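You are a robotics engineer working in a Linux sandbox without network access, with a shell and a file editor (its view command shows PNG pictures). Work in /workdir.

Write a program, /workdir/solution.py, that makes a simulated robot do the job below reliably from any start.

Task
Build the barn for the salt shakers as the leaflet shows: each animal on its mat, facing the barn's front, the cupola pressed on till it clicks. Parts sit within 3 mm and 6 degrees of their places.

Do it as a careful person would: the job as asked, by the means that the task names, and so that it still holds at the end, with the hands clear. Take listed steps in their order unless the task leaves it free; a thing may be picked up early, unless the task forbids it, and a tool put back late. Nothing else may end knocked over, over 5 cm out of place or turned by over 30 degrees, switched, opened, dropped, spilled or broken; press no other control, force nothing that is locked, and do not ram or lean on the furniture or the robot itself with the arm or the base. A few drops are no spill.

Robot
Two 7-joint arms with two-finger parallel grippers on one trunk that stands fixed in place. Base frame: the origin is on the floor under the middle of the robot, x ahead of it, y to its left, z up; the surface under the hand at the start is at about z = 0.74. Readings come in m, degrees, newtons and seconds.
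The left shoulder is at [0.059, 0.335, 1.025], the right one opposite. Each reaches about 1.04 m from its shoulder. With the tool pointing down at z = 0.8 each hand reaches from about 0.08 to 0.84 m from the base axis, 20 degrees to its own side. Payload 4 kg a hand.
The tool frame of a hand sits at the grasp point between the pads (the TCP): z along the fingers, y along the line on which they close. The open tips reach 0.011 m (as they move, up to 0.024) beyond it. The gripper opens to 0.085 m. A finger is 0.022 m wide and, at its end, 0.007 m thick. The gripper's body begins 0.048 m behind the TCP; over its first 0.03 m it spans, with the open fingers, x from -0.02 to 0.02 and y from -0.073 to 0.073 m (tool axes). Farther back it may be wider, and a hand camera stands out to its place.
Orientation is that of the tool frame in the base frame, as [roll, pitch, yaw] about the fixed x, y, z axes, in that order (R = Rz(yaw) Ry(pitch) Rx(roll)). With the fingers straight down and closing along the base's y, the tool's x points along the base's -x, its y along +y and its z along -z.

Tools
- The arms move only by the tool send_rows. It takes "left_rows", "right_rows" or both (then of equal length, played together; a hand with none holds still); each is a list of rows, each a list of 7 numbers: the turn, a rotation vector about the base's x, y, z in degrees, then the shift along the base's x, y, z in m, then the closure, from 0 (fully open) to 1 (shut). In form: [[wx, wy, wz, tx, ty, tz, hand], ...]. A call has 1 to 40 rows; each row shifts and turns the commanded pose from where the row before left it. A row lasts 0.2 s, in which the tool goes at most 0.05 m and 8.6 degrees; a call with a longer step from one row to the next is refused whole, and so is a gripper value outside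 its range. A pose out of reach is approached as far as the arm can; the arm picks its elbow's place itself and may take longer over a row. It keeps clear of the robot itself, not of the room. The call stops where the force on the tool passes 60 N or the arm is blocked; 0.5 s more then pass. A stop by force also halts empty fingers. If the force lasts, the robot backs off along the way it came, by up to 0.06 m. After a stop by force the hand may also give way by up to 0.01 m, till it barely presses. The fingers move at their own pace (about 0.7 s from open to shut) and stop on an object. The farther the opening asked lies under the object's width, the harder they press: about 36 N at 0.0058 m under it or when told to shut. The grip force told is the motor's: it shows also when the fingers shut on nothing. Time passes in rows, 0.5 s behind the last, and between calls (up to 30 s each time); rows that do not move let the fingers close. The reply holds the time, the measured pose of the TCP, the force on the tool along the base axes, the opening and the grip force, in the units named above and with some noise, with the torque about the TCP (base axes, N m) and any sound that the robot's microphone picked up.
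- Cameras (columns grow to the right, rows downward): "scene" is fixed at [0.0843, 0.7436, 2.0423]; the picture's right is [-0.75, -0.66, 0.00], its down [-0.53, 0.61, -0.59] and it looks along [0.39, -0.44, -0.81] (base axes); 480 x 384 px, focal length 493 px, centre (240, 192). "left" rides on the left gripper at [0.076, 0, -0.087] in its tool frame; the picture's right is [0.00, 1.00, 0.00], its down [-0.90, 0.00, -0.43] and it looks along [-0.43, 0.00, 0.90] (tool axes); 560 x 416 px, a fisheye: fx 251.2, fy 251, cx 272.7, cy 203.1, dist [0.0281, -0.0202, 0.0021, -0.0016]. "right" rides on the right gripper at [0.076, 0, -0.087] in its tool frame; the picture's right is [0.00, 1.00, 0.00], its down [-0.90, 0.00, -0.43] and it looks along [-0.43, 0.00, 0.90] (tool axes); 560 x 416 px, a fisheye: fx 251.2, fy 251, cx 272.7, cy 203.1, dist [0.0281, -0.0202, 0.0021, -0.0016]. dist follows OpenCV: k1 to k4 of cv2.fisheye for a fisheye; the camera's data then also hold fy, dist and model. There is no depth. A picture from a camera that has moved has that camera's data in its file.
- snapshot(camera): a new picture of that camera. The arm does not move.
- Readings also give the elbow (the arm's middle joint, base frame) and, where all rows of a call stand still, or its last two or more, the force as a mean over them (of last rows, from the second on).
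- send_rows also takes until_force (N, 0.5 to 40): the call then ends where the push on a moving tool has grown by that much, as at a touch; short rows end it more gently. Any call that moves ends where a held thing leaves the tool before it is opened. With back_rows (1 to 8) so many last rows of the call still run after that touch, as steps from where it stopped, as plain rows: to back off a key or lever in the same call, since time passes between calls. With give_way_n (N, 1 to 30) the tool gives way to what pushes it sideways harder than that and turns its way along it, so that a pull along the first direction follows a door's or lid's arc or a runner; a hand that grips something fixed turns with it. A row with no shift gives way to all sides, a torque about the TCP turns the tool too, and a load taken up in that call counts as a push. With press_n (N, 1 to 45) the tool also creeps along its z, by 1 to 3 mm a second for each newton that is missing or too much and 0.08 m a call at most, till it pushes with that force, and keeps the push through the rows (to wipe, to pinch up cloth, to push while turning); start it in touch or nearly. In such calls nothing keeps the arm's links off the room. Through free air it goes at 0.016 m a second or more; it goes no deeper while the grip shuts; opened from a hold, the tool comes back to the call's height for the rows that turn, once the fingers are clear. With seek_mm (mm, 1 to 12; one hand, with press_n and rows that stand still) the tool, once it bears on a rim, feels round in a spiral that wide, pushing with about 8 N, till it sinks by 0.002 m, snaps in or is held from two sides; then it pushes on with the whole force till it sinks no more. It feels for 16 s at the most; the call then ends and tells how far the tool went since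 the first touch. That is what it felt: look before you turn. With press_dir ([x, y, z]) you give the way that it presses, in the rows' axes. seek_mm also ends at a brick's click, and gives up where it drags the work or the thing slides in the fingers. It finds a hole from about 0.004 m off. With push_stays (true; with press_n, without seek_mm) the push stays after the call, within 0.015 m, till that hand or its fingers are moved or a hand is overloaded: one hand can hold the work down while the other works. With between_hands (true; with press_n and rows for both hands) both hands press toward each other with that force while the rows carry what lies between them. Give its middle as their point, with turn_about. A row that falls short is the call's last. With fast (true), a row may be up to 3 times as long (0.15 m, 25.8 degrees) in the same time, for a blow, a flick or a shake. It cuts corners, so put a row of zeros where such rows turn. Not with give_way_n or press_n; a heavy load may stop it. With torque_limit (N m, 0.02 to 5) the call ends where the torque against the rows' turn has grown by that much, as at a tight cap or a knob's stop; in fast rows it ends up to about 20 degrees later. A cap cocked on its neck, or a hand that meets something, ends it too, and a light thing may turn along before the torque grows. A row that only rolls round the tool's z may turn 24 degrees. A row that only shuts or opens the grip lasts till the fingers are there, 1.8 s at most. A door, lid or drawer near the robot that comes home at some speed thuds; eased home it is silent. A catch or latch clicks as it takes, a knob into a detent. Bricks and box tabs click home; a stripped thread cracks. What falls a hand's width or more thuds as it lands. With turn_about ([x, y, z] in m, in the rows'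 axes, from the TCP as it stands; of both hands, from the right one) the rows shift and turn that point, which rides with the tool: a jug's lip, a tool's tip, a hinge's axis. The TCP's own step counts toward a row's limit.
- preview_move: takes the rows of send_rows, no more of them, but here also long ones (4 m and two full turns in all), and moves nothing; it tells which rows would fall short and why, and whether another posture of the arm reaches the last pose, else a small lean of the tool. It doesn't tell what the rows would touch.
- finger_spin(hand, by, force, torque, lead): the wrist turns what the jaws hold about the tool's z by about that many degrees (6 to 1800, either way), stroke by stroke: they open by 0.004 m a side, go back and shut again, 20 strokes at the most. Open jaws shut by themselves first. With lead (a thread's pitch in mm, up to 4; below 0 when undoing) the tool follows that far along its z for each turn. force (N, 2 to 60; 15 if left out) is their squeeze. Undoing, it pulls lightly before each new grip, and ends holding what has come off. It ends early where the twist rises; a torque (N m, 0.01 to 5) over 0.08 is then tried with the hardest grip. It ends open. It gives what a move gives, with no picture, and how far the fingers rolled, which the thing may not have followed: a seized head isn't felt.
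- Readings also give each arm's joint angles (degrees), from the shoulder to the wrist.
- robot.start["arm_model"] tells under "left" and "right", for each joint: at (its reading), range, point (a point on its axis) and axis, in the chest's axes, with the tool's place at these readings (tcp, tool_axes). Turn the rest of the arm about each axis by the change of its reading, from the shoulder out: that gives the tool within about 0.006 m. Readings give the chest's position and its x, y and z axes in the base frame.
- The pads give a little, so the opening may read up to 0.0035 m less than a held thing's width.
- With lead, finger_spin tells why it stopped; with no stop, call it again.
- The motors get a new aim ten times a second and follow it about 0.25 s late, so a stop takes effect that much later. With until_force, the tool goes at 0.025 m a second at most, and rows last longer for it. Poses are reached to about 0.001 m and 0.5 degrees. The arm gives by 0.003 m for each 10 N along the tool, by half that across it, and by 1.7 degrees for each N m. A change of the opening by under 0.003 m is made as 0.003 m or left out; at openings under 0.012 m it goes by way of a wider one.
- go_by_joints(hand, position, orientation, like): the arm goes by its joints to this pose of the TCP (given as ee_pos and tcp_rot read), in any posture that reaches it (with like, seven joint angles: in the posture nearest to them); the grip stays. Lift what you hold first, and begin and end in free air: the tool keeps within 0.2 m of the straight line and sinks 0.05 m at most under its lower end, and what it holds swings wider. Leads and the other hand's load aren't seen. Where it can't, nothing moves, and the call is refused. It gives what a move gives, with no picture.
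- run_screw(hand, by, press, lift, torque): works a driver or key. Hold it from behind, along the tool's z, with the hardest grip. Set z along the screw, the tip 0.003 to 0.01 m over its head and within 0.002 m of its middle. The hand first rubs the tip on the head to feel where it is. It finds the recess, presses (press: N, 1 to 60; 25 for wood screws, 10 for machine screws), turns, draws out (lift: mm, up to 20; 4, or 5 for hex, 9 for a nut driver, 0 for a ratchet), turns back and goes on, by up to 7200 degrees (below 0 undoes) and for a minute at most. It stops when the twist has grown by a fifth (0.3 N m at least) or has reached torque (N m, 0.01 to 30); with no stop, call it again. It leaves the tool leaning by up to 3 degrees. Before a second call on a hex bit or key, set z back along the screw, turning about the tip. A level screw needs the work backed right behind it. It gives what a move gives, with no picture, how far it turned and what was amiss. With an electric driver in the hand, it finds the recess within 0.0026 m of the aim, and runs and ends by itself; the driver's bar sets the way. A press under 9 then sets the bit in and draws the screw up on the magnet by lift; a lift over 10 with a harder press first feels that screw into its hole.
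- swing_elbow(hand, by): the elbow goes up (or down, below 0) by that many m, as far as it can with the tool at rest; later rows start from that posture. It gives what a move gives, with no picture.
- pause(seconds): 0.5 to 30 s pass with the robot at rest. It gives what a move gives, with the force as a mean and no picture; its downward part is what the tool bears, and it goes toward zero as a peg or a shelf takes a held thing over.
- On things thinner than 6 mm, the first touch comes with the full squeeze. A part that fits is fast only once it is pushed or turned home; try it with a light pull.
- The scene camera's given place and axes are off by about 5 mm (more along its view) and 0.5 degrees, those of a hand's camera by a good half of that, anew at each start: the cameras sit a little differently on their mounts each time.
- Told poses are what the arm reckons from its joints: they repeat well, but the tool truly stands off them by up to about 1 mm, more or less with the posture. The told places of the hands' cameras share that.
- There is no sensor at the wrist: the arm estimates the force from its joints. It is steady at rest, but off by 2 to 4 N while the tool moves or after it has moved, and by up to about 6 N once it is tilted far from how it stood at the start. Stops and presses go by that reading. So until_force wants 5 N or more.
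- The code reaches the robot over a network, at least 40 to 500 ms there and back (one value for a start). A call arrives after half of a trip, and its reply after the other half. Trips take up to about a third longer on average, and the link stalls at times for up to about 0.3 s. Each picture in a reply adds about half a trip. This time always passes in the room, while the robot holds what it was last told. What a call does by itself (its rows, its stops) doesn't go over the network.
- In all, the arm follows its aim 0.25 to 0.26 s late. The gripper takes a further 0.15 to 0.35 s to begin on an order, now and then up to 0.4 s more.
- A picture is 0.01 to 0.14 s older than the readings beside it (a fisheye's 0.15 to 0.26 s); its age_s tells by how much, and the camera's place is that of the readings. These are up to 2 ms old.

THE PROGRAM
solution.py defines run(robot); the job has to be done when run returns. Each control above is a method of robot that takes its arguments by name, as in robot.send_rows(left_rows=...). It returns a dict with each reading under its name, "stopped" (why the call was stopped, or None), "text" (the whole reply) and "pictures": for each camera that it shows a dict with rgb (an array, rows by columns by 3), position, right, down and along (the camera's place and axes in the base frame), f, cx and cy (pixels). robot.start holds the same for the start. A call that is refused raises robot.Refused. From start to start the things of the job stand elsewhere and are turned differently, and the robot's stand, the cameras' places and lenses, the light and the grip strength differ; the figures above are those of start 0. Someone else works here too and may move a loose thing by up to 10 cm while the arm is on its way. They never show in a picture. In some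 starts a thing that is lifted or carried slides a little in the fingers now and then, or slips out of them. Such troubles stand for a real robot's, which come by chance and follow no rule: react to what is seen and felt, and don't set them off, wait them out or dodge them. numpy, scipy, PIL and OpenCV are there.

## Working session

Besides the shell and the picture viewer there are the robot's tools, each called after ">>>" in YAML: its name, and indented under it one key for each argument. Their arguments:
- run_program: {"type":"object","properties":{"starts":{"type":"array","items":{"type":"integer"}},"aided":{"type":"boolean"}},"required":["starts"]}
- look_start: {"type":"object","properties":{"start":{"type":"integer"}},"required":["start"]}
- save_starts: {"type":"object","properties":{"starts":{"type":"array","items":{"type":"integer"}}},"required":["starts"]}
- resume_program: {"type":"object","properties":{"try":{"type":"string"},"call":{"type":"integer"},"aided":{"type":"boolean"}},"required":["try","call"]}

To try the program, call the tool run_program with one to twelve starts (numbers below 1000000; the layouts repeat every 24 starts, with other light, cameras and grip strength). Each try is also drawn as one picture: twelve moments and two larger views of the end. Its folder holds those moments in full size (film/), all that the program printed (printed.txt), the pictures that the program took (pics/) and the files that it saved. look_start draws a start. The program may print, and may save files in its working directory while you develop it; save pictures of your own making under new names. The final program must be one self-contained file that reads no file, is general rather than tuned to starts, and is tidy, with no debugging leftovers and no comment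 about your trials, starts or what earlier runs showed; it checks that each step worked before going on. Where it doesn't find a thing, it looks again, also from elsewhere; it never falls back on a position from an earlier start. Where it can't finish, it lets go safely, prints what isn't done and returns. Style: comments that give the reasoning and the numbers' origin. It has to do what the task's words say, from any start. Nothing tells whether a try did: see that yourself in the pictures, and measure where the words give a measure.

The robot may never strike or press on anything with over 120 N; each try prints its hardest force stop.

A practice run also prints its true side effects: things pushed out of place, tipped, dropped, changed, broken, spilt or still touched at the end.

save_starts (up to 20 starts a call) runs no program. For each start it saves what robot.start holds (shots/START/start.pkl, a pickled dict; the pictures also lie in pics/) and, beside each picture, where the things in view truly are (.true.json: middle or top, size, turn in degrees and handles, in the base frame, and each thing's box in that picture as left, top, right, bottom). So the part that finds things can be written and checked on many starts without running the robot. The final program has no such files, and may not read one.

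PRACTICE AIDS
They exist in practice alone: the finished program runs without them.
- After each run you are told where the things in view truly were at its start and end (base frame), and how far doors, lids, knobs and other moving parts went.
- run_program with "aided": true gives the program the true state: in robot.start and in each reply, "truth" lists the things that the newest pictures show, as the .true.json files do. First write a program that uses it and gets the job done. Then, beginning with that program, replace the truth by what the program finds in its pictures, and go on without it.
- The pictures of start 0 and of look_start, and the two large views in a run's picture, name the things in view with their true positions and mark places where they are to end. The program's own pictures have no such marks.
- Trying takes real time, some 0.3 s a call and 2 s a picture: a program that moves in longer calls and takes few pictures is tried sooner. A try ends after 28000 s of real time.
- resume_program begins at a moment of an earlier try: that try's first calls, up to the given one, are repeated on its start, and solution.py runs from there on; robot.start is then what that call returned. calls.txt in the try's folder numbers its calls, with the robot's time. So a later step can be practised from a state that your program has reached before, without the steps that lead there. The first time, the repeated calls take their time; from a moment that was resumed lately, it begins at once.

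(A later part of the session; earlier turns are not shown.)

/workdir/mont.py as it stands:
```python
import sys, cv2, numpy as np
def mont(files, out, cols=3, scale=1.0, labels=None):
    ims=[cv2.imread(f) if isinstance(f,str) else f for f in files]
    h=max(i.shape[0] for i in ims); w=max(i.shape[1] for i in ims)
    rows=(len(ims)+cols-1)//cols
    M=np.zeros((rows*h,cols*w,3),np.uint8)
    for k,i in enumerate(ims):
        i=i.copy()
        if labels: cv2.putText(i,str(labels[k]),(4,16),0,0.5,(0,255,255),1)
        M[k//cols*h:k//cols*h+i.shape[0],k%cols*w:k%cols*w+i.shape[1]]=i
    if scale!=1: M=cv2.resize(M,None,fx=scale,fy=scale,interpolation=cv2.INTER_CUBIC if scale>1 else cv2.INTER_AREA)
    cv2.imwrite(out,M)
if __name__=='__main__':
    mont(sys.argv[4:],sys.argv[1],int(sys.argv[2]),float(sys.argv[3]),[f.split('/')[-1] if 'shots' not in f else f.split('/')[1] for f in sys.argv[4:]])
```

```bash
cd /workdir; python3 mont.py v/d.png 4 0.85 shots/{0,1,2,3,4,5,6,7,8,9,10,11}/pics/000_left.png;  python3 mont.py v/e.png 4 0.85 shots/{0,1,2,3,4,5,6,7,8,9,10,11}/pics/000_right.png
python3 -c "
import json,pickle
for s in range(40):
    T={}
    for c in ['scene','left','right']:
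        d=json.load(open(f'shots/{s}/pics/000_{c}.true.json'))
        for k,v in d.items():
            if isinstance(v,list):
                for x in v: T[(x['name'],tuple(x['centre']))]=x
    print('---',s)
    print(' | '.join(f\"{x['name']} {x['centre']} {x['yaw']:.0f}\"+(f' t{x[\"tilt\"]}' if x['tilt'] else '') for x in T.values() if x['name'] not in ('end wall','stall divider','stall gate','loft rail','barn gable')))
"
```

```text
--- 0
barn base [0.679, -0.002, 0.75] 152 | back wall [0.674, 0.39, 0.796] -86 | loft floor [0.532, -0.29, 0.76] 83 | barn roof [0.811, -0.313, 0.819] 100 | weather vane [0.679, 0.168, 0.745] -178 t100 | farm cow shaker [0.539, 0.167, 0.77] -115 | farm pig shaker [0.463, 0.053, 0.759] -105
--- 1
barn base [0.812, 0.0, 0.75] -22 | back wall [0.76, 0.336, 0.796] -84 | loft floor [0.642, -0.285, 0.76] -92 | barn roof [0.866, -0.293, 0.819] 73 | weather vane [0.441, 0.187, 0.745] 92 t100 | farm cow shaker [0.603, 0.065, 0.77] 90 | farm pig shaker [0.505, 0.047, 0.759] -114
--- 2
barn base [0.797, -0.108, 0.75] -37 | back wall [0.677, 0.271, 0.796] -91 | loft floor [0.551, -0.373, 0.76] -91 | barn roof [0.843, -0.346, 0.819] 161 | farm cow shaker [0.514, -0.091, 0.77] 156 | farm pig shaker [0.521, -0.011, 0.759] -59 | farm rabbit shaker [0.432, -0.37, 0.776] -49
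--- 3
barn base [0.761, -0.014, 0.75] 40 | back wall [0.696, 0.396, 0.796] -89 | loft floor [0.49, -0.29, 0.76] -90 | barn roof [0.78, -0.329, 0.819] -82 | weather vane [0.542, 0.218, 0.745] 91 t100 | farm cow shaker [0.553, 0.072, 0.77] -48 | farm pig shaker [0.356, 0.061, 0.759] 72
--- 4
barn base [0.872, -0.087, 0.75] 127 | back wall [0.714, 0.297, 0.796] -78 | loft floor [0.631, -0.381, 0.76] -97 | barn roof [0.82, -0.408, 0.819] -77 | weather vane [0.616, -0.151, 0.745] -103 t100 | farm cow shaker [0.591, 0.041, 0.77] -113 | farm pig shaker [0.47, -0.052, 0.759] 43
--- 5
barn base [0.848, 0.023, 0.75] 34 | back wall [0.744, 0.342, 0.796] -85 | loft floor [0.608, -0.249, 0.76] -88 | barn roof [0.785, -0.312, 0.819] 60 | weather vane [0.569, 0.525, 0.745] -28 t100 | farm cow shaker [0.61, -0.012, 0.77] -94 | farm pig shaker [0.506, 0.013, 0.759] -133
--- 6
barn base [0.702, -0.037, 0.75] 178 | back wall [0.746, 0.286, 0.796] -92 | loft floor [0.597, -0.376, 0.76] -98 | barn roof [0.874, -0.262, 0.819] 100 | weather vane [0.531, -0.185, 0.745] 161 t100 | farm cow shaker [0.492, -0.008, 0.77] -89 | farm pig shaker [0.416, -0.011, 0.759] -128
--- 7
barn base [0.717, 0.027, 0.75] 96 | back wall [0.718, 0.345, 0.796] -91 | loft floor [0.57, -0.294, 0.76] 93 | barn roof [0.717, -0.29, 0.819] 86 | weather vane [0.418, 0.165, 0.745] -170 t100 | farm cow shaker [0.445, 0.024, 0.77] -85 | farm pig shaker [0.556, 0.133, 0.759] -89
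--- 8
barn base [0.561, 0.072, 0.75] -92 | back wall [0.693, 0.423, 0.796] -102 | loft floor [0.49, -0.24, 0.76] -90 | barn roof [0.743, -0.275, 0.819] -32 | weather vane [0.703, 0.065, 0.745] 47 t100 | farm cow shaker [0.436, 0.076, 0.77] 114 | farm pig shaker [0.424, 0.165, 0.759] -146
--- 9
barn base [0.73, -0.06, 0.75] -179 | back wall [0.781, 0.347, 0.796] -108 | loft floor [0.597, -0.323, 0.76] -90 | barn roof [0.783, -0.39, 0.819] 85 | weather vane [0.72, 0.121, 0.745] -104 t100 | farm cow shaker [0.645, 0.088, 0.77] -120 | farm pig shaker [0.563, 0.047, 0.759] -68
--- 10
barn base [0.758, -0.12, 0.75] -147 | back wall [0.806, 0.23, 0.796] -93 | loft floor [0.625, -0.433, 0.76] -89 | barn roof [0.844, -0.413, 0.819] 139 | weather vane [0.477, 0.17, 0.745] -80 t100 | farm cow shaker [0.495, -0.095, 0.77] -81 | farm pig shaker [0.539, 0.014, 0.759] -16
--- 11
barn base [0.667, -0.066, 0.75] 3 | back wall [0.662, 0.301, 0.796] -88 | loft floor [0.5, -0.377, 0.76] -92 | barn roof [0.671, -0.283, 0.819] -105 | weather vane [0.339, 0.371, 0.745] 24 t100 | farm cow shaker [0.431, -0.01, 0.77] -116 | farm pig shaker [0.525, 0.066, 0.759] -61
--- 12
barn base [0.776, 0.067, 0.75] -5 | back wall [0.706, 0.394, 0.796] -90 | loft floor [0.533, -0.24, 0.76] -91 | barn roof [0.787, -0.188, 0.819] 76 | weather vane [0.409, 0.298, 0.745] -151 t100 | farm cow shaker [0.549, -0.011, 0.77] 74 | farm pig shaker [0.452, 0.078, 0.759] 119
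--- 13
barn base [0.69, 0.061, 0.75] -176 | back wall [0.662, 0.433, 0.796] -91 | loft floor [0.527, -0.357, 0.76] 90 | barn roof [0.792, -0.31, 0.819] 164 | weather vane [0.469, 0.113, 0.745] 26 t100 | farm cow shaker [0.423, 0.043, 0.77] -88 | farm pig shaker [0.504, 0.188, 0.759] -69
--- 14
barn base [0.746, -0.06, 0.75] -9 | back wall [0.732, 0.311, 0.796] -86 | loft floor [0.61, -0.357, 0.76] -85 | barn roof [0.898, -0.276, 0.819] 179 | weather vane [0.51, 0.061, 0.745] 174 t100 | farm cow shaker [0.61, 0.076, 0.77] -64 | farm pig shaker [0.482, -0.005, 0.759] -104
--- 15
barn base [0.56, -0.045, 0.75] -84 | back wall [0.662, 0.27, 0.796] -96 | loft floor [0.49, -0.392, 0.76] 87 | barn roof [0.707, -0.353, 0.819] 77 | weather vane [0.712, -0.127, 0.745] -17 t100 | farm cow shaker [0.38, -0.107, 0.77] 61 | farm pig shaker [0.445, 0.085, 0.759] 6
--- 16
barn base [0.498, 0.05, 0.75] -91 | back wall [0.615, 0.369, 0.796] -94 | loft floor [0.432, -0.362, 0.76] 87 | barn roof [0.628, -0.228, 0.819] -44 | weather vane [0.622, 0.026, 0.745] 53 t100 | farm cow shaker [0.345, 0.053, 0.77] 82 | farm pig shaker [0.365, 0.138, 0.759] 125
--- 17
barn base [0.688, -0.127, 0.75] -176 | back wall [0.673, 0.256, 0.796] -94 | loft floor [0.525, -0.45, 0.76] -90 | barn roof [0.79, -0.342, 0.819] -94 | weather vane [0.409, -0.149, 0.745] 94 t100 | farm cow shaker [0.563, 0.038, 0.77] 32 | farm pig shaker [0.482, -0.003, 0.759] -89
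--- 18
barn base [0.739, -0.158, 0.75] -16 | back wall [0.683, 0.226, 0.796] -87 | loft floor [0.489, -0.397, 0.76] -89 | barn roof [0.695, -0.401, 0.819] -35 | weather vane [0.353, 0.219, 0.745] 2 t100 | farm cow shaker [0.52, -0.064, 0.77] -30 | farm pig shaker [0.445, -0.04, 0.759] -87
--- 19
barn base [0.816, -0.071, 0.75] 77 | back wall [0.761, 0.27, 0.796] -116 | loft floor [0.594, -0.362, 0.76] -87 | barn roof [0.77, -0.386, 0.819] -84 | weather vane [0.636, 0.069, 0.745] 95 t100 | farm cow shaker [0.462, 0.001, 0.77] -87 | farm pig shaker [0.505, 0.079, 0.759] -18
--- 20
barn base [0.703, -0.052, 0.75] -1 | back wall [0.66, 0.273, 0.796] -99 | loft floor [0.554, -0.293, 0.76] -98 | barn roof [0.779, -0.387, 0.819] -67 | weather vane [0.734, 0.085, 0.745] -42 t100 | farm cow shaker [0.504, -0.008, 0.77] -94 | farm pig shaker [0.464, 0.093, 0.759] -77
--- 21
barn base [0.621, -0.02, 0.75] -13 | back wall [0.554, 0.332, 0.796] -92 | loft floor [0.451, -0.389, 0.76] -91 | barn roof [0.644, -0.357, 0.819] 81 | weather vane [0.321, 0.028, 0.745] 72 t100 | farm cow shaker [0.443, 0.153, 0.77] -34 | farm pig shaker [0.394, 0.074, 0.759] 7
--- 22
barn base [0.572, -0.08, 0.75] -97 | back wall [0.65, 0.245, 0.796] -90 | loft floor [0.543, -0.423, 0.76] -68 | barn roof [0.85, -0.192, 0.819] 122 | weather vane [0.485, 0.454, 0.745] 81 t100 | farm cow shaker [0.387, -0.099, 0.77] -76 | farm pig shaker [0.428, 0.042, 0.759] 0
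--- 23
barn base [0.839, -0.134, 0.75] 180 | back wall [0.71, 0.213, 0.796] -96 | loft floor [0.601, -0.443, 0.76] -84 | barn roof [0.892, -0.408, 0.819] 122 | weather vane [0.61, -0.109, 0.745] 99 t100 | farm cow shaker [0.48, -0.065, 0.77] -171 | farm pig shaker [0.568, -0.026, 0.759] 59
--- 24
barn base [0.679, -0.002, 0.75] 152 | back wall [0.674, 0.39, 0.796] -86 | loft floor [0.532, -0.29, 0.76] 83 | barn roof [0.811, -0.313, 0.819] 100 | weather vane [0.679, 0.168, 0.745] -178 t100 | farm cow shaker [0.539, 0.167, 0.77] -115 | farm pig shaker [0.463, 0.053, 0.759] -105
--- 25
barn base [0.812, 0.0, 0.75] -22 | back wall [0.76, 0.336, 0.796] -84 | loft floor [0.642, -0.285, 0.76] -92 | barn roof [0.866, -0.293, 0.819] 73 | weather vane [0.441, 0.187, 0.745] 92 t100 | farm cow shaker [0.603, 0.065, 0.77] 90 | farm pig shaker [0.505, 0.047, 0.759] -114
--- 26
barn base [0.797, -0.108, 0.75] -37 | back wall [0.677, 0.271, 0.796] -91 | loft floor [0.551, -0.373, 0.76] -91 | barn roof [0.843, -0.346, 0.819] 161 | farm cow shaker [0.514, -0.091, 0.77] 156 | farm pig shaker [0.521, -0.011, 0.759] -59 | farm rabbit shaker [0.432, -0.37, 0.776] -49
--- 27
barn base [0.761, -0.014, 0.75] 40 | back wall [0.696, 0.396, 0.796] -89 | loft floor [0.49, -0.29, 0.76] -90 | barn roof [0.78, -0.328, 0.819] -82 | weather vane [0.542, 0.218, 0.745] 91 t100 | farm cow shaker [0.553, 0.072, 0.77] -48 | farm pig shaker [0.356, 0.061, 0.759] 72
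--- 28
barn base [0.872, -0.087, 0.75] 127 | back wall [0.714, 0.297, 0.796] -78 | loft floor [0.631, -0.381, 0.76] -97 | barn roof [0.82, -0.408, 0.819] -77 | weather vane [0.616, -0.151, 0.745] -103 t100 | farm cow shaker [0.591, 0.041, 0.77] -113 | farm pig shaker [0.47, -0.052, 0.759] 43
--- 29
barn base [0.848, 0.023, 0.75] 34 | back wall [0.744, 0.342, 0.796] -85 | loft floor [0.608, -0.249, 0.76] -88 | barn roof [0.785, -0.312, 0.819] 60 | weather vane [0.569, 0.525, 0.745] -28 t100 | farm cow shaker [0.61, -0.012, 0.77] -94 | farm pig shaker [0.506, 0.013, 0.759] -133
--- 30
barn base [0.702, -0.037, 0.75] 178 | back wall [0.746, 0.286, 0.796] -92 | loft floor [0.597, -0.376, 0.76] -98 | barn roof [0.874, -0.262, 0.819] 100 | weather vane [0.531, -0.185, 0.745] 161 t100 | farm cow shaker [0.492, -0.008, 0.77] -89 | farm pig shaker [0.416, -0.011, 0.759] -128
--- 31
barn base [0.717, 0.027, 0.75] 96 | back wall [0.718, 0.345, 0.796] -91 | loft floor [0.57, -0.294, 0.76] 93 | barn roof [0.717, -0.29, 0.819] 86 | weather vane [0.418, 0.165, 0.745] -170 t100 | farm cow shaker [0.445, 0.024, 0.77] -85 | farm pig shaker [0.556, 0.133, 0.759] -89
--- 32
barn base [0.561, 0.072, 0.75] -92 | back wall [0.693, 0.423, 0.796] -102 | loft floor [0.49, -0.24, 0.76] -90 | barn roof [0.743, -0.275, 0.819] -32 | weather vane [0.703, 0.065, 0.745] 47 t100 | farm cow shaker [0.436, 0.076, 0.77] 114 | farm pig shaker [0.424, 0.165, 0.759] -146
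--- 33
barn base [0.73, -0.06, 0.75] -179 | back wall [0.781, 0.347, 0.796] -108 | loft floor [0.597, -0.323, 0.76] -90 | barn roof [0.783, -0.39, 0.819] 85 | weather vane [0.72, 0.121, 0.745] -104 t100 | farm cow shaker [0.645, 0.088, 0.77] -120 | farm pig shaker [0.563, 0.047, 0.759] -68
--- 34
barn base [0.758, -0.12, 0.75] -147 | back wall [0.806, 0.23, 0.796] -93 | loft floor [0.625, -0.433, 0.76] -89 | barn roof [0.844, -0.413, 0.819] 139 | weather vane [0.477, 0.17, 0.745] -80 t100 | farm cow shaker [0.495, -0.095, 0.77] -81 | farm pig shaker [0.539, 0.014, 0.759] -16
--- 35
barn base [0.667, -0.066, 0.75] 3 | back wall [0.662, 0.3, 0.796] -88 | loft floor [0.5, -0.377, 0.76] -92 | barn roof [0.671, -0.283, 0.819] -105 | weather vane [0.339, 0.371, 0.745] 24 t100 | farm cow shaker [0.431, -0.01, 0.77] -116 | farm pig shaker [0.525, 0.066, 0.759] -61
--- 36
barn base [0.776, 0.067, 0.75] -5 | back wall [0.706, 0.394, 0.796] -90 | loft floor [0.533, -0.24, 0.76] -91 | barn roof [0.787, -0.188, 0.819] 76 | weather vane [0.409, 0.298, 0.745] -151 t100 | farm cow shaker [0.549, -0.011, 0.77] 74 | farm pig shaker [0.452, 0.078, 0.759] 119
--- 37
barn base [0.69, 0.06, 0.75] -176 | back wall [0.662, 0.432, 0.796] -91 | loft floor [0.527, -0.357, 0.76] 90 | barn roof [0.792, -0.31, 0.819] 164 | weather vane [0.469, 0.113, 0.745] 26 t100 | farm cow shaker [0.423, 0.043, 0.77] -88 | farm pig shaker [0.504, 0.187, 0.759] -69
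--- 38
barn base [0.746, -0.06, 0.75] -9 | back wall [0.732, 0.311, 0.796] -86 | loft floor [0.61, -0.357, 0.76] -85 | barn roof [0.898, -0.276, 0.819] 179 | weather vane [0.51, 0.061, 0.745] 174 t100 | farm cow shaker [0.61, 0.076, 0.77] -64 | farm pig shaker [0.482, -0.005, 0.759] -104
--- 39
barn base [0.56, -0.045, 0.75] -84 | back wall [0.662, 0.27, 0.796] -96 | loft floor [0.49, -0.392, 0.76] 87 | barn roof [0.707, -0.353, 0.819] 77 | weather vane [0.712, -0.127, 0.745] -17 t100 | farm cow shaker [0.38, -0.107, 0.77] 61 | farm pig shaker [0.445, 0.085, 0.759] 6
```

View /workdir/v/d.png

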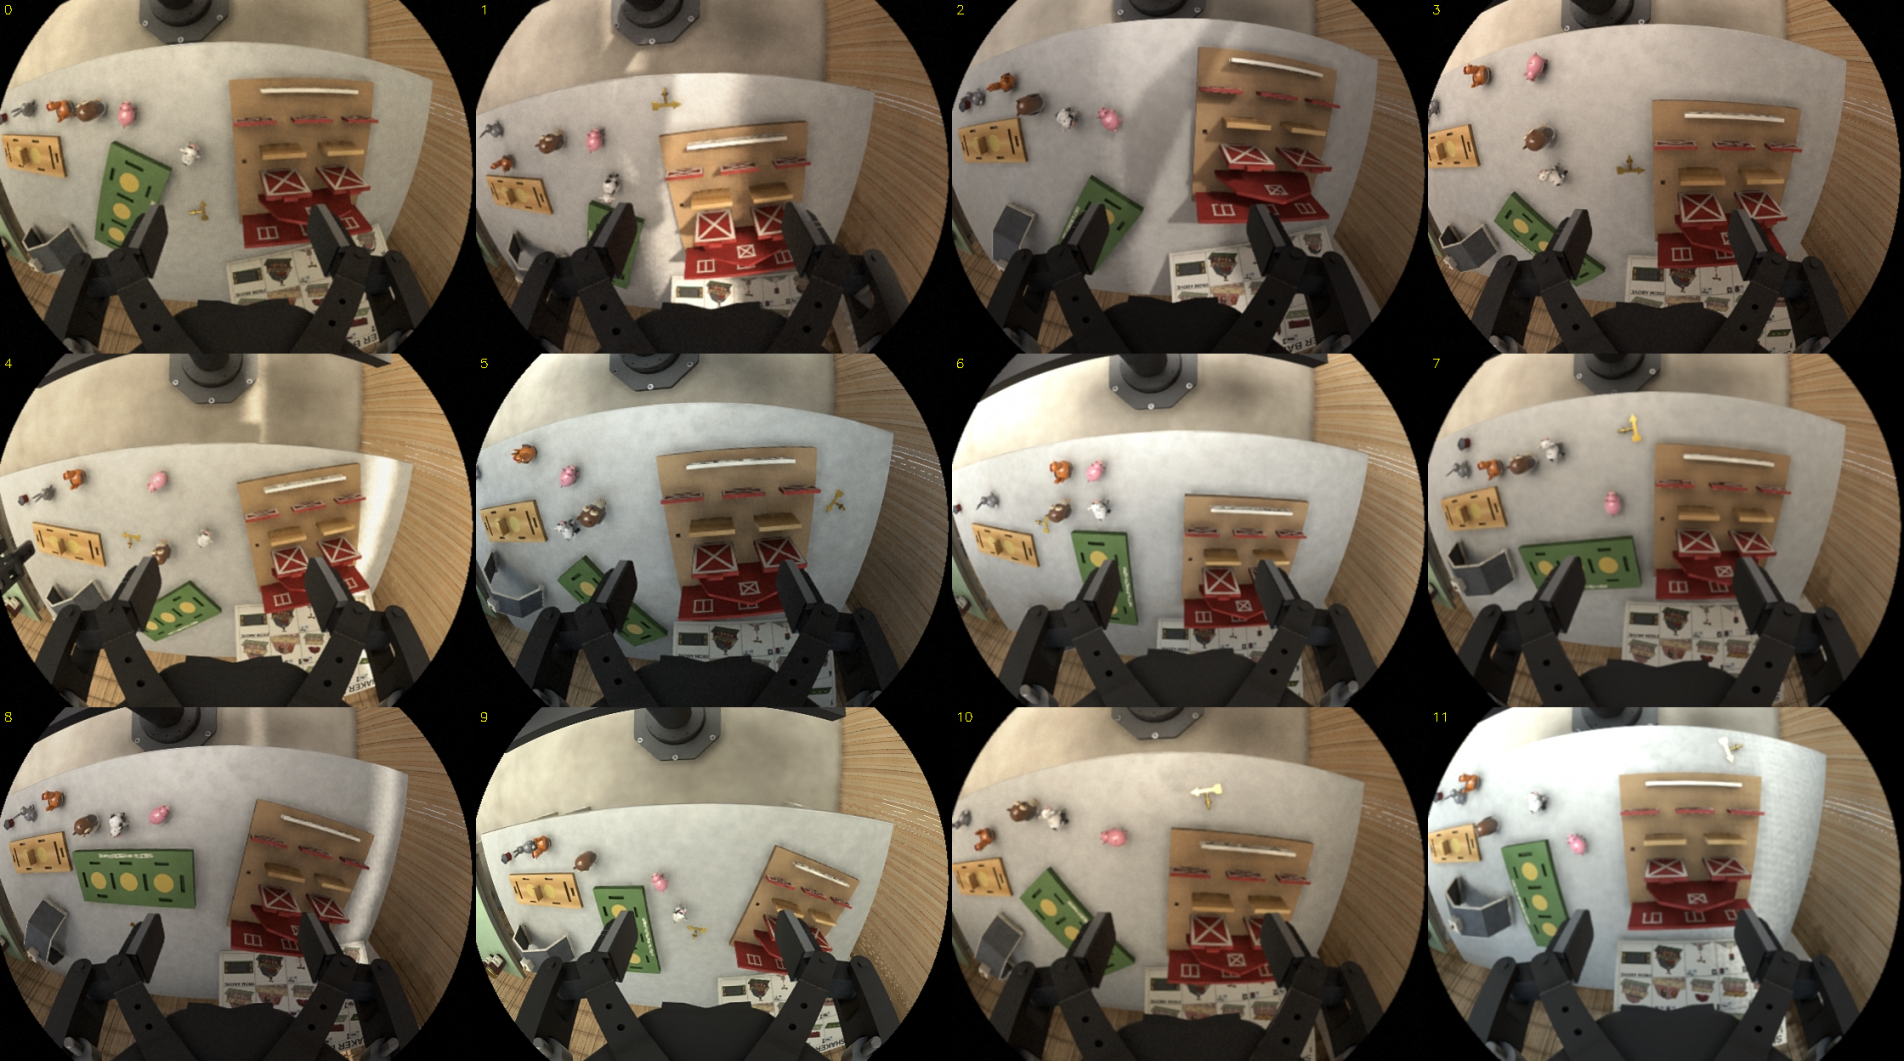

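View /workdir/v/e.png

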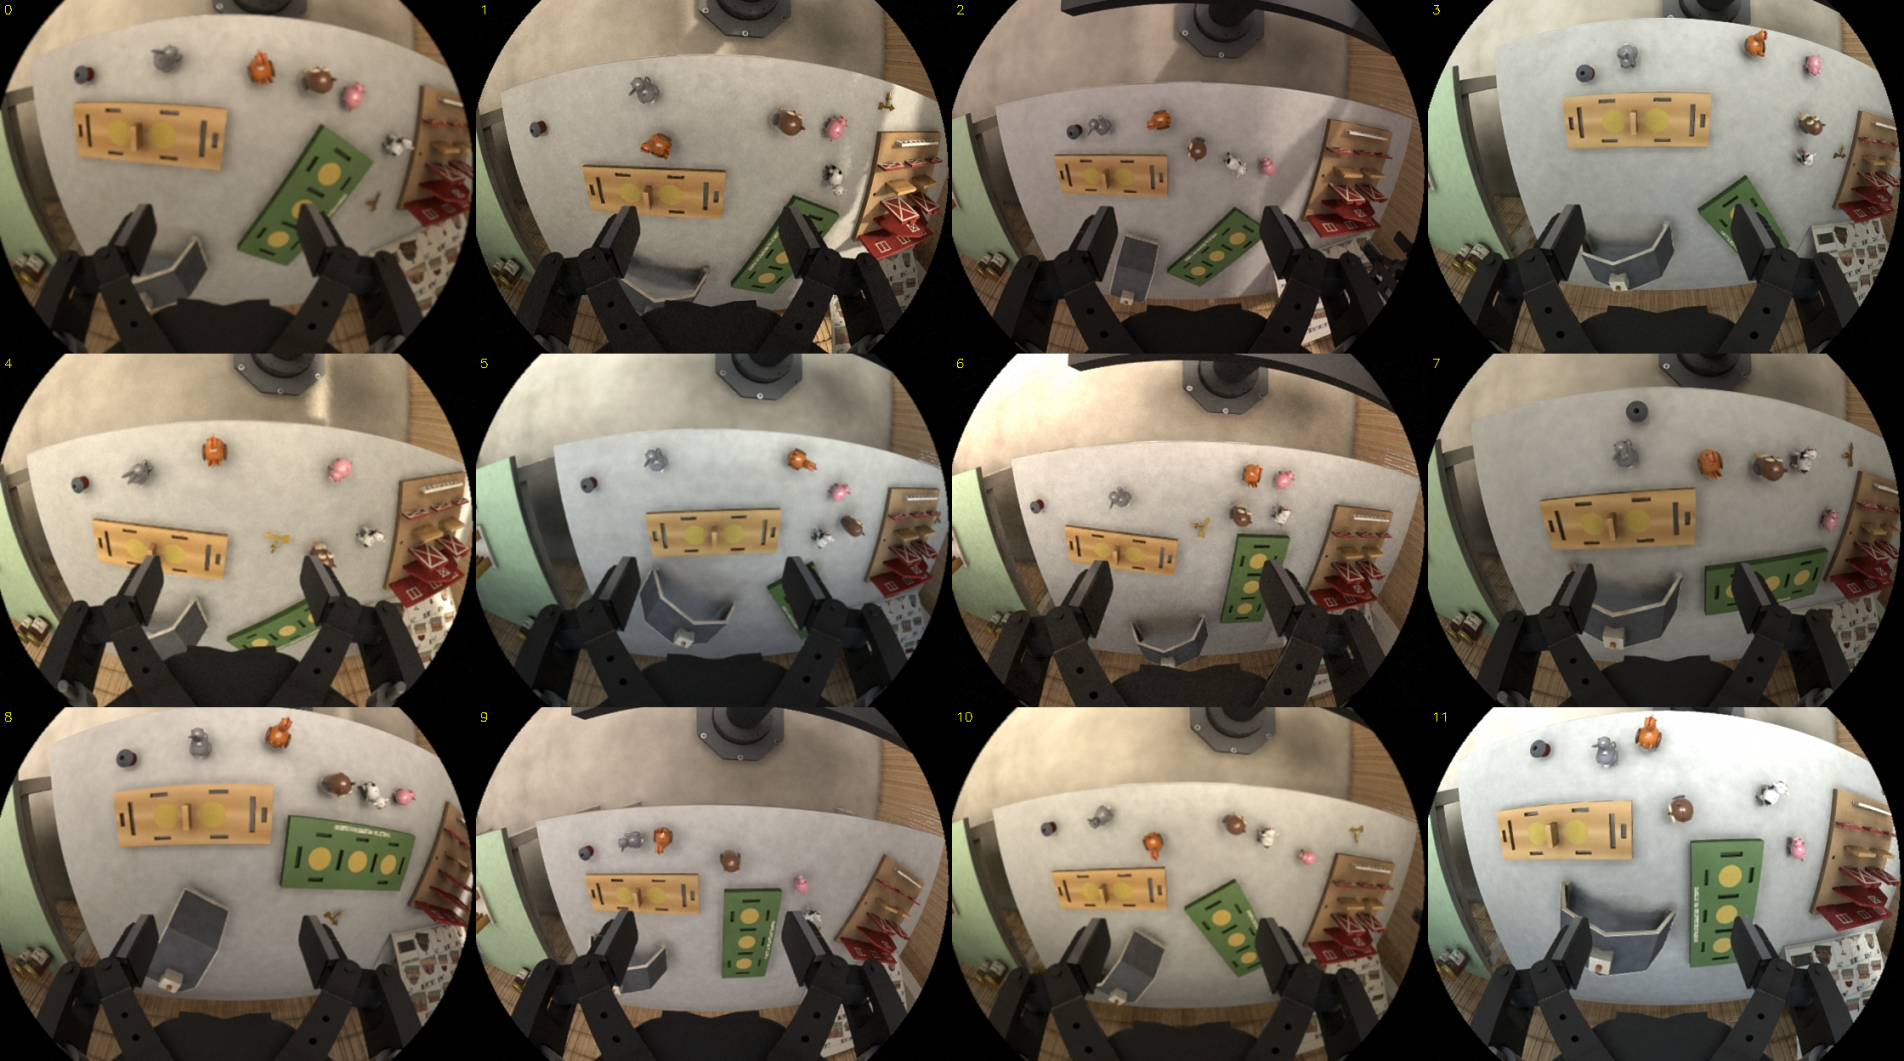

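```bash
cd /workdir; python3 -c "
import json,numpy as np
c=json.load(open('shots/0/pics/000_scene.json'))
def ray(u,v):
    d=np.array(c['along'])+np.array(c['right'])*(u-c['cx'])/c['f']+np.array(c['down'])*(v-c['cy'])/c['f']; return d
P=np.array(c['position'])
def hit(u,v,z):
    d=ray(u,v); return P+d*(z-P[2])/d[2]
a=hit(262/3,945/3,.742); b=hit(503/3,607/3,.742); print(a,b,np.linalg.norm(a-b))
for z in (.85,.9,.95,1.0):
    p=hit(30/3,742/3,z); q=hit(337/3,397/3,z); print(z,p,q,np.linalg.norm(p-q),(p-a)@(b-a))
for u,v in [(808,168),(1278,437),(650,1150),(400,480)]: print(hit(u/3,v/3,.74))
for u,v in [(388,900),(630,1088),(810,860),(590,708)]: print(hit(u/3,v/3,.752))
"

```

```text
[0.75032778 0.62704104 0.742     ] [0.86006223 0.21733726 0.742     ] 0.4241448340480172
0.85 [1.01219685 0.65526164 0.85      ] [1.13578957 0.18739926 0.85      ] 0.4839115288741488 0.01717396923483534
0.9 [0.97328479 0.65896618 0.9       ] [1.09169456 0.21072396 0.9       ] 0.46361833383623263 0.011386214290237994
0.95 [0.93437274 0.66267071 0.95      ] [1.04759955 0.23404866 0.95      ] 0.4433251387983165 0.005598459345640564
1.0 [0.89546068 0.66637525 1.        ] [1.00350454 0.25737335 1.        ] 0.42303194376040026 -0.00018929559895680876
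[ 1.08077998 -0.56521929  0.74      ]
[ 0.35785484 -0.55247057  0.74      ]
[0.35854307 0.52311152 0.74      ]
[1.0785222  0.17195063 0.74      ]
[0.69235161 0.52262037 0.752     ]
[0.40418369 0.49887173 0.752     ]
[0.42354269 0.23099046 0.752     ]
[0.69712883 0.2493792  0.752     ]
```

```bash
cd /workdir; mkdir -p dev; cat > dev/xlib.py <<'EOF'
import numpy as np, cv2, pickle, json
from scipy.spatial.transform import Rotation as Rot
CAM_P=np.array([0.076,0,-0.087]); 
a=np.radians(25.5)
CAM_R=np.array([[0,1,0],[-np.cos(a),0,-np.sin(a)],[-np.sin(a),0,np.cos(a)]]).T
class X:
    def __init__(s,robot):
        s.r=robot; s.last=robot.start; s.grip={'left':0.,'right':0.}; s.n=0; s.log=[]
    def pose(s,h):
        return np.array(s.last[h+'_ee_pos']), Rot.from_euler('xyz',s.last[h+'_tcp_rot'],degrees=True).as_matrix()
    def send(s,h,rows,**kw):
        s.last=s.r.send_rows(**{h+'_rows':[list(map(float,x)) for x in rows]},**kw)
        if s.last['stopped']: print('STOPPED',s.last['stopped'])
        return s.last
    def move(s,h,p,R=None,step=0.04,ang=8,**kw):
        p0,R0=s.pose(h)
        if R is None: R=R0
        w=Rot.from_matrix(R@R0.T).as_rotvec(degrees=True); d=np.array(p)-p0
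        n=int(max(1,np.ceil(np.linalg.norm(d)/step),np.ceil(np.linalg.norm(w)/ang)))
        rows=[[*(w/n),*(d/n),s.grip[h]]]*n
        while rows:
            s.send(h,rows[:40],**kw); rows=rows[40:]
            if s.last['stopped']: break
        p1,R1=s.pose(h)
        print(h,'err mm',np.round((p1-p)*1e3,1),'deg',np.round(Rot.from_matrix(R1@R.T).as_rotvec(degrees=True),2),'q',s.last[h+'_joint angles'],'F',s.last[h+'_ft_force'],'t',s.last['time'])
        return s.last
    def hand(s,h,g):
        s.grip[h]=g; s.send(h,[[0,0,0,0,0,0,g]])
        print(h,'grip',g,s.last[h+'_width'],s.last[h+'_finger_force'],s.last['time'])
    def snap(s,h,tag=''):
        s.r.pause(seconds=0.5)
        r=s.r.snapshot(camera=h)
        d=dict(r['pictures'][h]); d['tag']=tag; d['hand']=h
        d['pose']=s.pose(h); d['width']=s.last[h+'_width']; d['truth']=r.get('truth')
        s.log.append(d); pickle.dump(s.log,open('shots.pkl','wb'))
        return d
    def look(s,h,target,along,dist,down,tag=''):
        along=np.array(along,float); along/=np.linalg.norm(along)
        down=np.array(down,float); down-=along*(down@along); down/=np.linalg.norm(down)
        Rc=np.array([np.cross(down,along),down,along]).T
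        R=Rc@CAM_R.T
        p=np.array(target)-along*dist-R@CAM_P
        s.move(h,p,R); return s.snap(h,tag)
def down(yaw):
    "yaw 0: camera on the robot's side, closing along y"
    return Rot.from_euler('xyz',[180,0,180+yaw],degrees=True).as_matrix()
EOF
cat > dev/x1.py <<'EOF'
def run(robot):
    import os
    print(os.getcwd())
    x=X(robot)
    A=np.array([0.750,0.627,0.742]);B=np.array([0.860,0.217,0.742]);U=np.array([0.145,0.04,0.258])
    n=np.cross(B-A,U); n/=np.linalg.norm(n); print(n)
    x.move('left',[0.55,0.35,1.1])
    print(x.last['text']); print(x.last.keys(), list(x.last['pictures'].keys()))
    x.look('left',A+(B-A)*.5+U*.5,-n,0.26,U,'all')
    for v,us in ((0.72,(.1,.3,.5,.7,.9)),(0.44,(.9,.7,.5,.3,.1))):
        for u in us:
            x.look('left',A+(B-A)*u+U*(v+0.07),-n,0.145,U,f'{u}_{v}')
    al=-n+np.array([0,0,-0.35])
    for u in (.1,.3,.5,.7,.9):
        x.look('left',A+(B-A)*u+U*0.24,al,0.165,U,f'{u}_low')
    x.move('left',[0.6,0.35,1.1])
EOF
cat dev/xlib.py dev/x1.py > solution.py
```

```text
(no output)
```

>>> run_program:
  starts: [0]
  aided: true

```text
start 0: the program ran to its end; ended at 62 s after 50 calls; force stops 0; side effects: none; picture: runs/004_start0/film.png
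truly, at the start (base frame, m): barn base middle [0.679, -0.002, 0.75], turned 152.0 degrees; back wall middle [0.674, 0.39, 0.796], turned -86.0 degrees; end wall middle [0.571, 0.437, 0.8], turned -86.0 degrees; end wall middle [0.579, 0.327, 0.8], turned -86.0 degrees; stall divider middle [0.521, 0.433, 0.776], turned -86.0 degrees; stall divider middle [0.529, 0.324, 0.776], turned -86.0 degrees; stall gate middle [0.468, 0.472, 0.765], turned -86.0 degrees; stall gate middle [0.475, 0.375, 0.765], turned -86.0 degrees; stall gate middle [0.483, 0.277, 0.765], turned -86.0 degrees; barn gable middle [0.625, 0.386, 0.805], turned -86.0 degrees; loft rail middle [0.425, 0.371, 0.762], turned -86.0 degrees; loft floor middle [0.532, -0.29, 0.76], turned 83.0 degrees; barn roof middle [0.811, -0.313, 0.819], turned 100.0 degrees; weather vane middle [0.679, 0.168, 0.745], turned -178.0 degrees; farm cow shaker middle [0.539, 0.167, 0.77], turned -115.0 degrees; farm pig shaker middle [0.463, 0.053, 0.759], turned -105.0 degrees
truly, at the end (base frame, m): barn base middle [0.679, -0.002, 0.75], turned 152.0 degrees; back wall middle [0.674, 0.39, 0.796], turned -86.0 degrees; end wall middle [0.571, 0.437, 0.8], turned -86.0 degrees; end wall middle [0.579, 0.327, 0.8], turned -86.0 degrees; stall divider middle [0.521, 0.433, 0.776], turned -86.0 degrees; stall divider middle [0.529, 0.324, 0.776], turned -86.0 degrees; stall gate middle [0.468, 0.472, 0.765], turned -86.0 degrees; stall gate middle [0.475, 0.375, 0.765], turned -86.0 degrees; stall gate middle [0.483, 0.277, 0.765], turned -86.0 degrees; barn gable middle [0.625, 0.386, 0.805], turned -86.0 degrees; loft rail middle [0.425, 0.371, 0.762], turned -86.0 degrees; loft floor middle [0.532, -0.29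, 0.76], turned 83.0 degrees; barn roof middle [0.811, -0.313, 0.819], turned 100.0 degrees; weather vane middle [0.679, 0.168, 0.745], turned -178.0 degrees; farm cow shaker middle [0.539, 0.167, 0.77], turned -115.0 degrees; farm pig shaker middle [0.463, 0.053, 0.759], turned -105.0 degrees
', 'left_ft_force', 'left_ft_torque', 'left_width', 'left_finger_force', 'left_joint angles', 'left_elbow', 'right_ee_pos', 'right_tcp_rot', 'right_ft_force', 'right_ft_torque', 'right_width', 'right_finger_force', 'right_joint angles', 'right_elbow', "left joints allow a turn about the tool's z of", 'chest position', 'chest axes', 'truth', 'pictures']) []
left err mm [-0.1 -0.7  0.2] deg [0.07 0.08 0.02] q [-12.1, 38.4, -14.3, 76.6, 27.7, 34.6, 149.6] F [-4.0, 1.2, 1.3] t 4.0
left err mm [ 0.4 -0.8 -0. ] deg [ 0.1  -0.02  0.02] q [-28.3, 63.3, -39.3, 27.7, 37.0, 60.2, 175.5] F [-3.1, 1.4, 0.6] t 8.8
left err mm [ 0.1  1.6 -0.4] deg [ 0.13 -0.11  0.02] q [-21.3, 62.2, -36.2, 29.6, 38.4, 59.3, 167.5] F [-4.1, 1.2, 0.7] t 12.8
left err mm [-0.8 -0.3 -1.2] deg [ 0.02 -0.04 -0.03] q [-12.5, 63.4, -33.2, 25.7, 39.6, 61.7, 161.4] F [-3.2, 2.6, 2.1] t 16.2
left err mm [ 0.3 -0.1  0.6] deg [-0.01  0.06 -0.03] q [0.0, 72.1, -31.3, 2.4, 40.3, 73.0, 163.5] F [-3.2, 1.7, 0.7] t 19.7
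left err mm [-20.1  71.5  -0. ] deg [ 0.05 -0.13 -0.03] q [1.2, 72.6, -30.9, 1.2, 40.4, 73.3, 163.1] F [-3.0, 2.4, 1.1] t 22.8
left err mm [-0.7  0.4  0.5] deg [ 0.13 -0.11  0.02] q [3.1, 64.8, -20.9, 33.5, 38.9, 54.6, 142.9] F [-4.0, 3.1, 0.2] t 26.4
left err mm [ 1.3 -1.1 -0.5] deg [-0.46 -0.17  0.13] q [-6.0, 59.6, -22.3, 45.7, 38.2, 47.1, 145.3] F [-3.4, 1.4, 1.2] t 30.4
left err mm [-0.5  0.3  0.2] deg [-0.06  0.25  0.07] q [-15.1, 56.7, -24.5, 52.7, 37.4, 42.9, 151.0] F [-3.8, 1.5, 1.1] t 33.8
left err mm [-0.5 -0.   0.1] deg [ 0.31 -0.17  0.04] q [-24.2, 55.8, -27.5, 56.1, 36.4, 39.9, 158.1] F [-4.0, 1.1, 3.2] t 37.1
left err mm [ 0.5 -0.6 -0.8] deg [ 0.02  0.27 -0.18] q [-33.1, 57.6, -32.0, 54.0, 34.5, 41.2, 168.0] F [-3.3, 1.5, -0.1] t 40.5
left err mm [-0.5 -0.6  0.9] deg [-0.06 -0.28 -0.27] q [-31.7, 62.0, -32.5, 47.4, 31.9, 56.6, 171.7] F [-2.1, 0.4, 1.5] t 43.6
left err mm [-0.1  0.8  0. ] deg [0.13 0.08 0.43] q [-23.5, 61.6, -30.1, 47.6, 32.8, 57.0, 163.2] F [-4.1, 1.8, 1.3] t 46.8
left err mm [ 0.6  1.4 -0.9] deg [ 0.02  0.15 -0.2 ] q [-15.2, 62.7, -28.5, 44.5, 33.4, 58.9, 157.3] F [-2.4, 0.0, 0.9] t 50.1
left err mm [-0.1 -0.4  0.8] deg [-0.02 -0.07 -0.03] q [-6.2, 65.4, -26.9, 37.0, 33.6, 63.1, 152.2] F [-2.8, 0.8, 0.6] t 53.3
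left err mm [-0.6 -2.2 -0.4] deg [-0.28  0.17  0.2 ] q [4.1, 72.7, -25.5, 19.0, 33.3, 72.5, 151.1] F [-2.2, 0.5, 0.0] t 56.8
left err mm [0.4 1.8 0.6] deg [ 0.05 -0.19 -0.  ] q [-22.9, 20.9, -34.8, 77.9, 21.0, 67.0, 151.1] F [-1.7, 1.2, -0.2] t 61.5
```

```bash
cd /workdir; ls -R runs/004_start0 | head -80; head -c 2500 runs/004_start0/printed.txt; head -20 runs/004_start0/calls.txt
```

```text
runs/004_start0:
calls.txt
film
film.png
pics
printed.txt
shots.pkl
solution.py

runs/004_start0/film:
00_0s.png
01_5s.png
02_10s.png
03_16s.png
04_21s.png
05_26s.png
06_32s.png
07_37s.png
08_44s.png
09_50s.png
10_57s.png
11_62s.png

runs/004_start0/pics:
000_left.json
000_left.png
000_right.json
000_right.png
000_scene.json
000_scene.png
005_left.json
005_left.png
008_left.json
008_left.png
012_left.json
012_left.png
016_left.json
016_left.png
019_left.json
019_left.png
023_left.json
023_left.png
027_left.json
027_left.png
031_left.json
031_left.png
034_left.json
034_left.png
038_left.json
038_left.png
041_left.json
041_left.png
045_left.json
045_left.png
048_left.json
048_left.png
052_left.json
052_left.png
055_left.json
055_left.png
059_left.json
059_left.png
/workdir/runs/004_start0
[-0.83439801 -0.22386288  0.50365204]
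left err mm [-0.1  0.5  0. ] deg [-0.1  0.1  0. ] q [-17.6, 27.2, -27.0, 64.0, 11.9, 91.5, 173.3] F [-1.1, -2.2, 0.4] t 1.7
time: 1.7
left_ee_pos: [0.5499, 0.3505, 1.1]
left_tcp_rot: [-179.9, -0.1, -179.8]
left_ft_force: [-1.1, -2.2, 0.4]
left_ft_torque: [0.37, -0.07, 0.14]
left_width: 0.0853
left_finger_force: 0.1
left_joint angles: [-17.6, 27.2, -27.0, 64.0, 11.9, 91.5, 173.3]
left_elbow: [0.239, 0.3928, 1.3999]
right_ee_pos: [0.5234, -0.1452, 0.9867]
right_tcp_rot: [180.0, 0.0, -180.0]
right_ft_force: [-0.4, 0.0, 0.1]
right_ft_torque: [-0.03, -0.05, 0.01]
right_width: 0.0853
right_finger_force: 0.0
right_joint angles: [3.5, 31.8, -30.6, 79.1, 16.2, 73.4, 145.2]
right_elbow: [0.279, -0.323, 1.3839]
left joints allow a turn about the tool's z of: [30.0, -360.0]
chest position: [-0.0001, 0.0002, 1.0248]
chest axes: [[1.0, 0.0, 0.0], [0.0, 1.0, 0.0], [0.0, 0.0, 1.0]]
dict_keys(['stopped', 'text', 'time', 'left_ee_pos', 'left_tcp_rot', 'left_ft_force', 'left_ft_torque', 'left_width', 'left_finger_force', 'left_joint angles', 'left_elbow', 'right_ee_pos', 'right_tcp_rot', 'right_ft_force', 'right_ft_torque', 'right_width', 'right_finger_force', 'right_joint angles', 'right_elbow', "left joints allow a turn about the tool's z of", 'chest position', 'chest axes', 'truth', 'pictures']) []
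left err mm [-0.1 -0.7  0.2] deg [0.07 0.08 0.02] q [-12.1, 38.4, -14.3, 76.6, 27.7, 34.6, 149.6] F [-4.0, 1.2, 1.3] t 4.0
left err mm [ 0.4 -0.8 -0. ] deg [ 0.1  -0.02  0.02] q [-28.3, 63.3, -39.3, 27.7, 37.0, 60.2, 175.5] F [-3.1, 1.4, 0.6] t 8.8
left err mm [ 0.1  1.6 -0.4] deg [ 0.13 -0.11  0.02] q [-21.3, 62.2, -36.2, 29.6, 38.4, 59.3, 167.5] F [-4.1, 1.2, 0.7] t 12.8
left err mm [-0.8 -0.3 -1.2] deg [ 0.02 -0.04 -0.03] q [-12.5, 63.4, -33.2, 25.7, 39.6, 61.7, 161.4] F [-3.2, 2.6, 2.1] t 16.2
left err mm [ 0.3 -0.1  0.6] deg [-0.01  0.06 -0.03] q [0.0, 72.1, -31.3, 2.4, 40.3, 73.0, 163.5] F [-3.2, 1.7, 0.7] t 19.7
left err mm [-20.1  71.5  -0. ] deg [ 0.05 -0.13 -0.03] q [1.2, 72.6, -30.9, 1.2, 40.4, 73.3, 163.1] F [-3.0, 2.4, 1.1] t 22.8
left err mm [-0.7  0.4  0.5] deg [ 0.13 -0.11  0.02] q [3.1, 64.8, -20.9, 33.5, 38.9, 54.6, 142.9] F [-4.0, 3.1, 0.2] t 26.4
left err mm [ 1.3 -1.1 -0.5] deg [-0.46 -0.17  0.13] q [-6.0, 59.6, -22.3, 45.7, 38.2, 47.1, 145.3] F [-3.4, 1.4, 1.2] t 30.4
left err mm [-0.5  0.3  0.2] deg [-0.06  0.25  0.07] q [-15.1, 56.7, -24.5, 52.7, 37.4, 42.9, 151.0] F [-3.8, 1.5, 1.1] t 33.8
l1 1.7 s send_rows
2 4.0 s send_rows
3 5.3 s pause
4 5.6 s snapshot
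5 8.8 s send_rows
6 10.2 s pause
7 10.5 s snapshot
8 12.8 s send_rows
9 14.1 s pause
10 14.5 s snapshot
11 16.2 s send_rows
12 17.5 s pause
13 17.8 s snapshot
14 19.7 s send_rows
15 21.0 s pause
16 21.3 s snapshot
17 22.8 s send_rows
18 24.1 s pause
19 24.4 s snapshot
20 26.4 s send_rows
```

View /workdir/runs/004_start0/film.png

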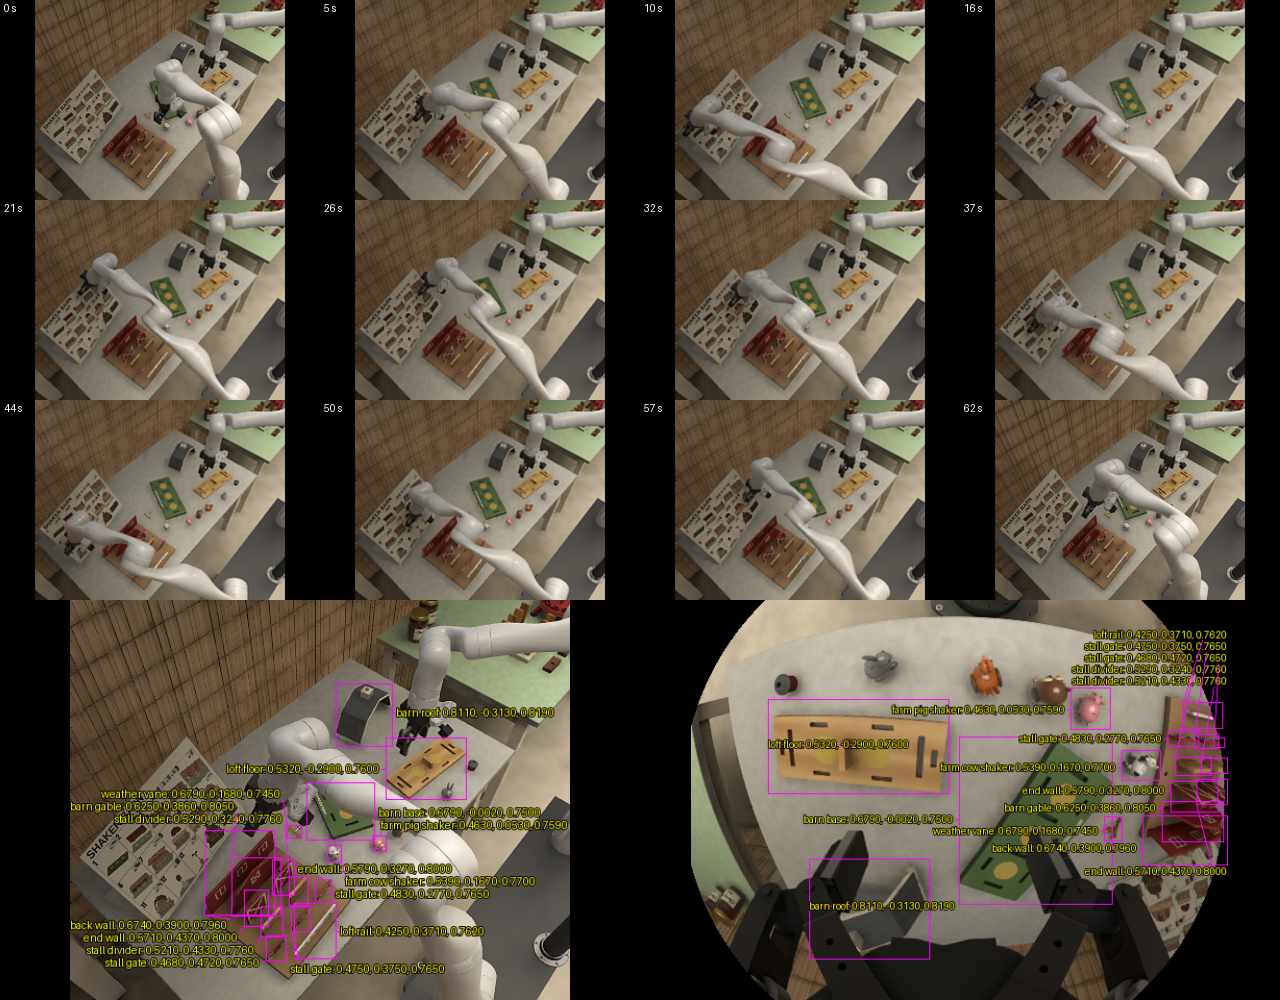

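```bash
cd /workdir; cat > dev/cam.py <<'EOF'
import numpy as np, cv2, pickle
def project(c,P):
    P=np.asarray(P,float)
    R=np.array([c['right'],c['down'],c['along']])
    X=(P-np.array(c['position']))@R.T
    if 'dist' not in c:
        return np.stack([c['f']*X[...,0]/X[...,2]+c['cx'],c['f']*X[...,1]/X[...,2]+c['cy']],-1)
    r=np.hypot(X[...,0],X[...,1])+1e-12
    t=np.arctan2(r,X[...,2]); k=c['dist']; t2=t*t
    td=t*(1+t2*(k[0]+t2*(k[1]+t2*(k[2]+t2*k[3]))))
    return np.stack([c['f']*td*X[...,0]/r+c['cx'],c['fy']*td*X[...,1]/r+c['cy']],-1)
def ray(c,uv):
    uv=np.asarray(uv,float)
    x=(uv[...,0]-c['cx'])/c['f']; y=(uv[...,1]-c['cy'])/c['fy']; td=np.hypot(x,y)+1e-12; t=td.copy(); k=c['dist']
    for _ in range(8):
        t2=t*t; t=td/(1+t2*(k[0]+t2*(k[1]+t2*(k[2]+t2*k[3]))))
    d=np.stack([np.sin(t)*x/td,np.sin(t)*y/td,np.cos(t)],-1)
    return d@np.array([c['right'],c['down'],c['along']])
def plane(c,O,ex,ey,w,h,res,interp=cv2.INTER_CUBIC):
    "picture of the plane: O centre, ex to the right, ey down"
    u=(np.arange(int(round(w/res)))+.5)*res-w/2; v=(np.arange(int(round(h/res)))+.5)*res-h/2
    P=np.array(O)+u[None,:,None]*np.array(ex)+v[:,None,None]*np.array(ey)
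    m=project(c,P).astype(np.float32)
    return cv2.remap(np.ascontiguousarray(c['rgb'][...,::-1]),m[...,0],m[...,1],interp)
EOF
cat > t.py <<'EOF'
import sys; sys.path.insert(0,'dev')
from cam import *
from mont import mont
L=pickle.load(open('runs/004_start0/shots.pkl','rb'))
A=np.array([0.750,0.627,0.742]);B=np.array([0.860,0.217,0.742]);U=np.array([0.145,0.04,0.258])
ex=(B-A)/np.linalg.norm(B-A); ey=-U/np.linalg.norm(U)
cv2.imwrite('v/a.png',plane(L[0],A+(B-A)*.5+U*.5,ex,ey,.46,.33,.0003))
ims=[]
for c in L[1:]:
    u,v=c['tag'].split('_'); u=float(u); v=0.15 if v=='low' else float(v)
    ims.append(plane(c,A+(B-A)*u+U*v,ex,ey,.11,.11,.00016))
mont(ims[:5],'v/b.png',3); mont(ims[5:10][::-1],'v/c.png',3); mont(ims[10:],'v/d.png',3)
print([t['name'] for t in L[3]['truth']] if L[3]['truth'] else None)
EOF
python3 t.py
```

```text
['barn base', 'back wall', 'end wall', 'end wall', 'stall divider', 'stall divider', 'stall gate', 'stall gate', 'stall gate', 'barn gable', 'loft rail', 'loft floor', 'barn roof', 'weather vane', 'farm cow shaker', 'farm pig shaker']
```

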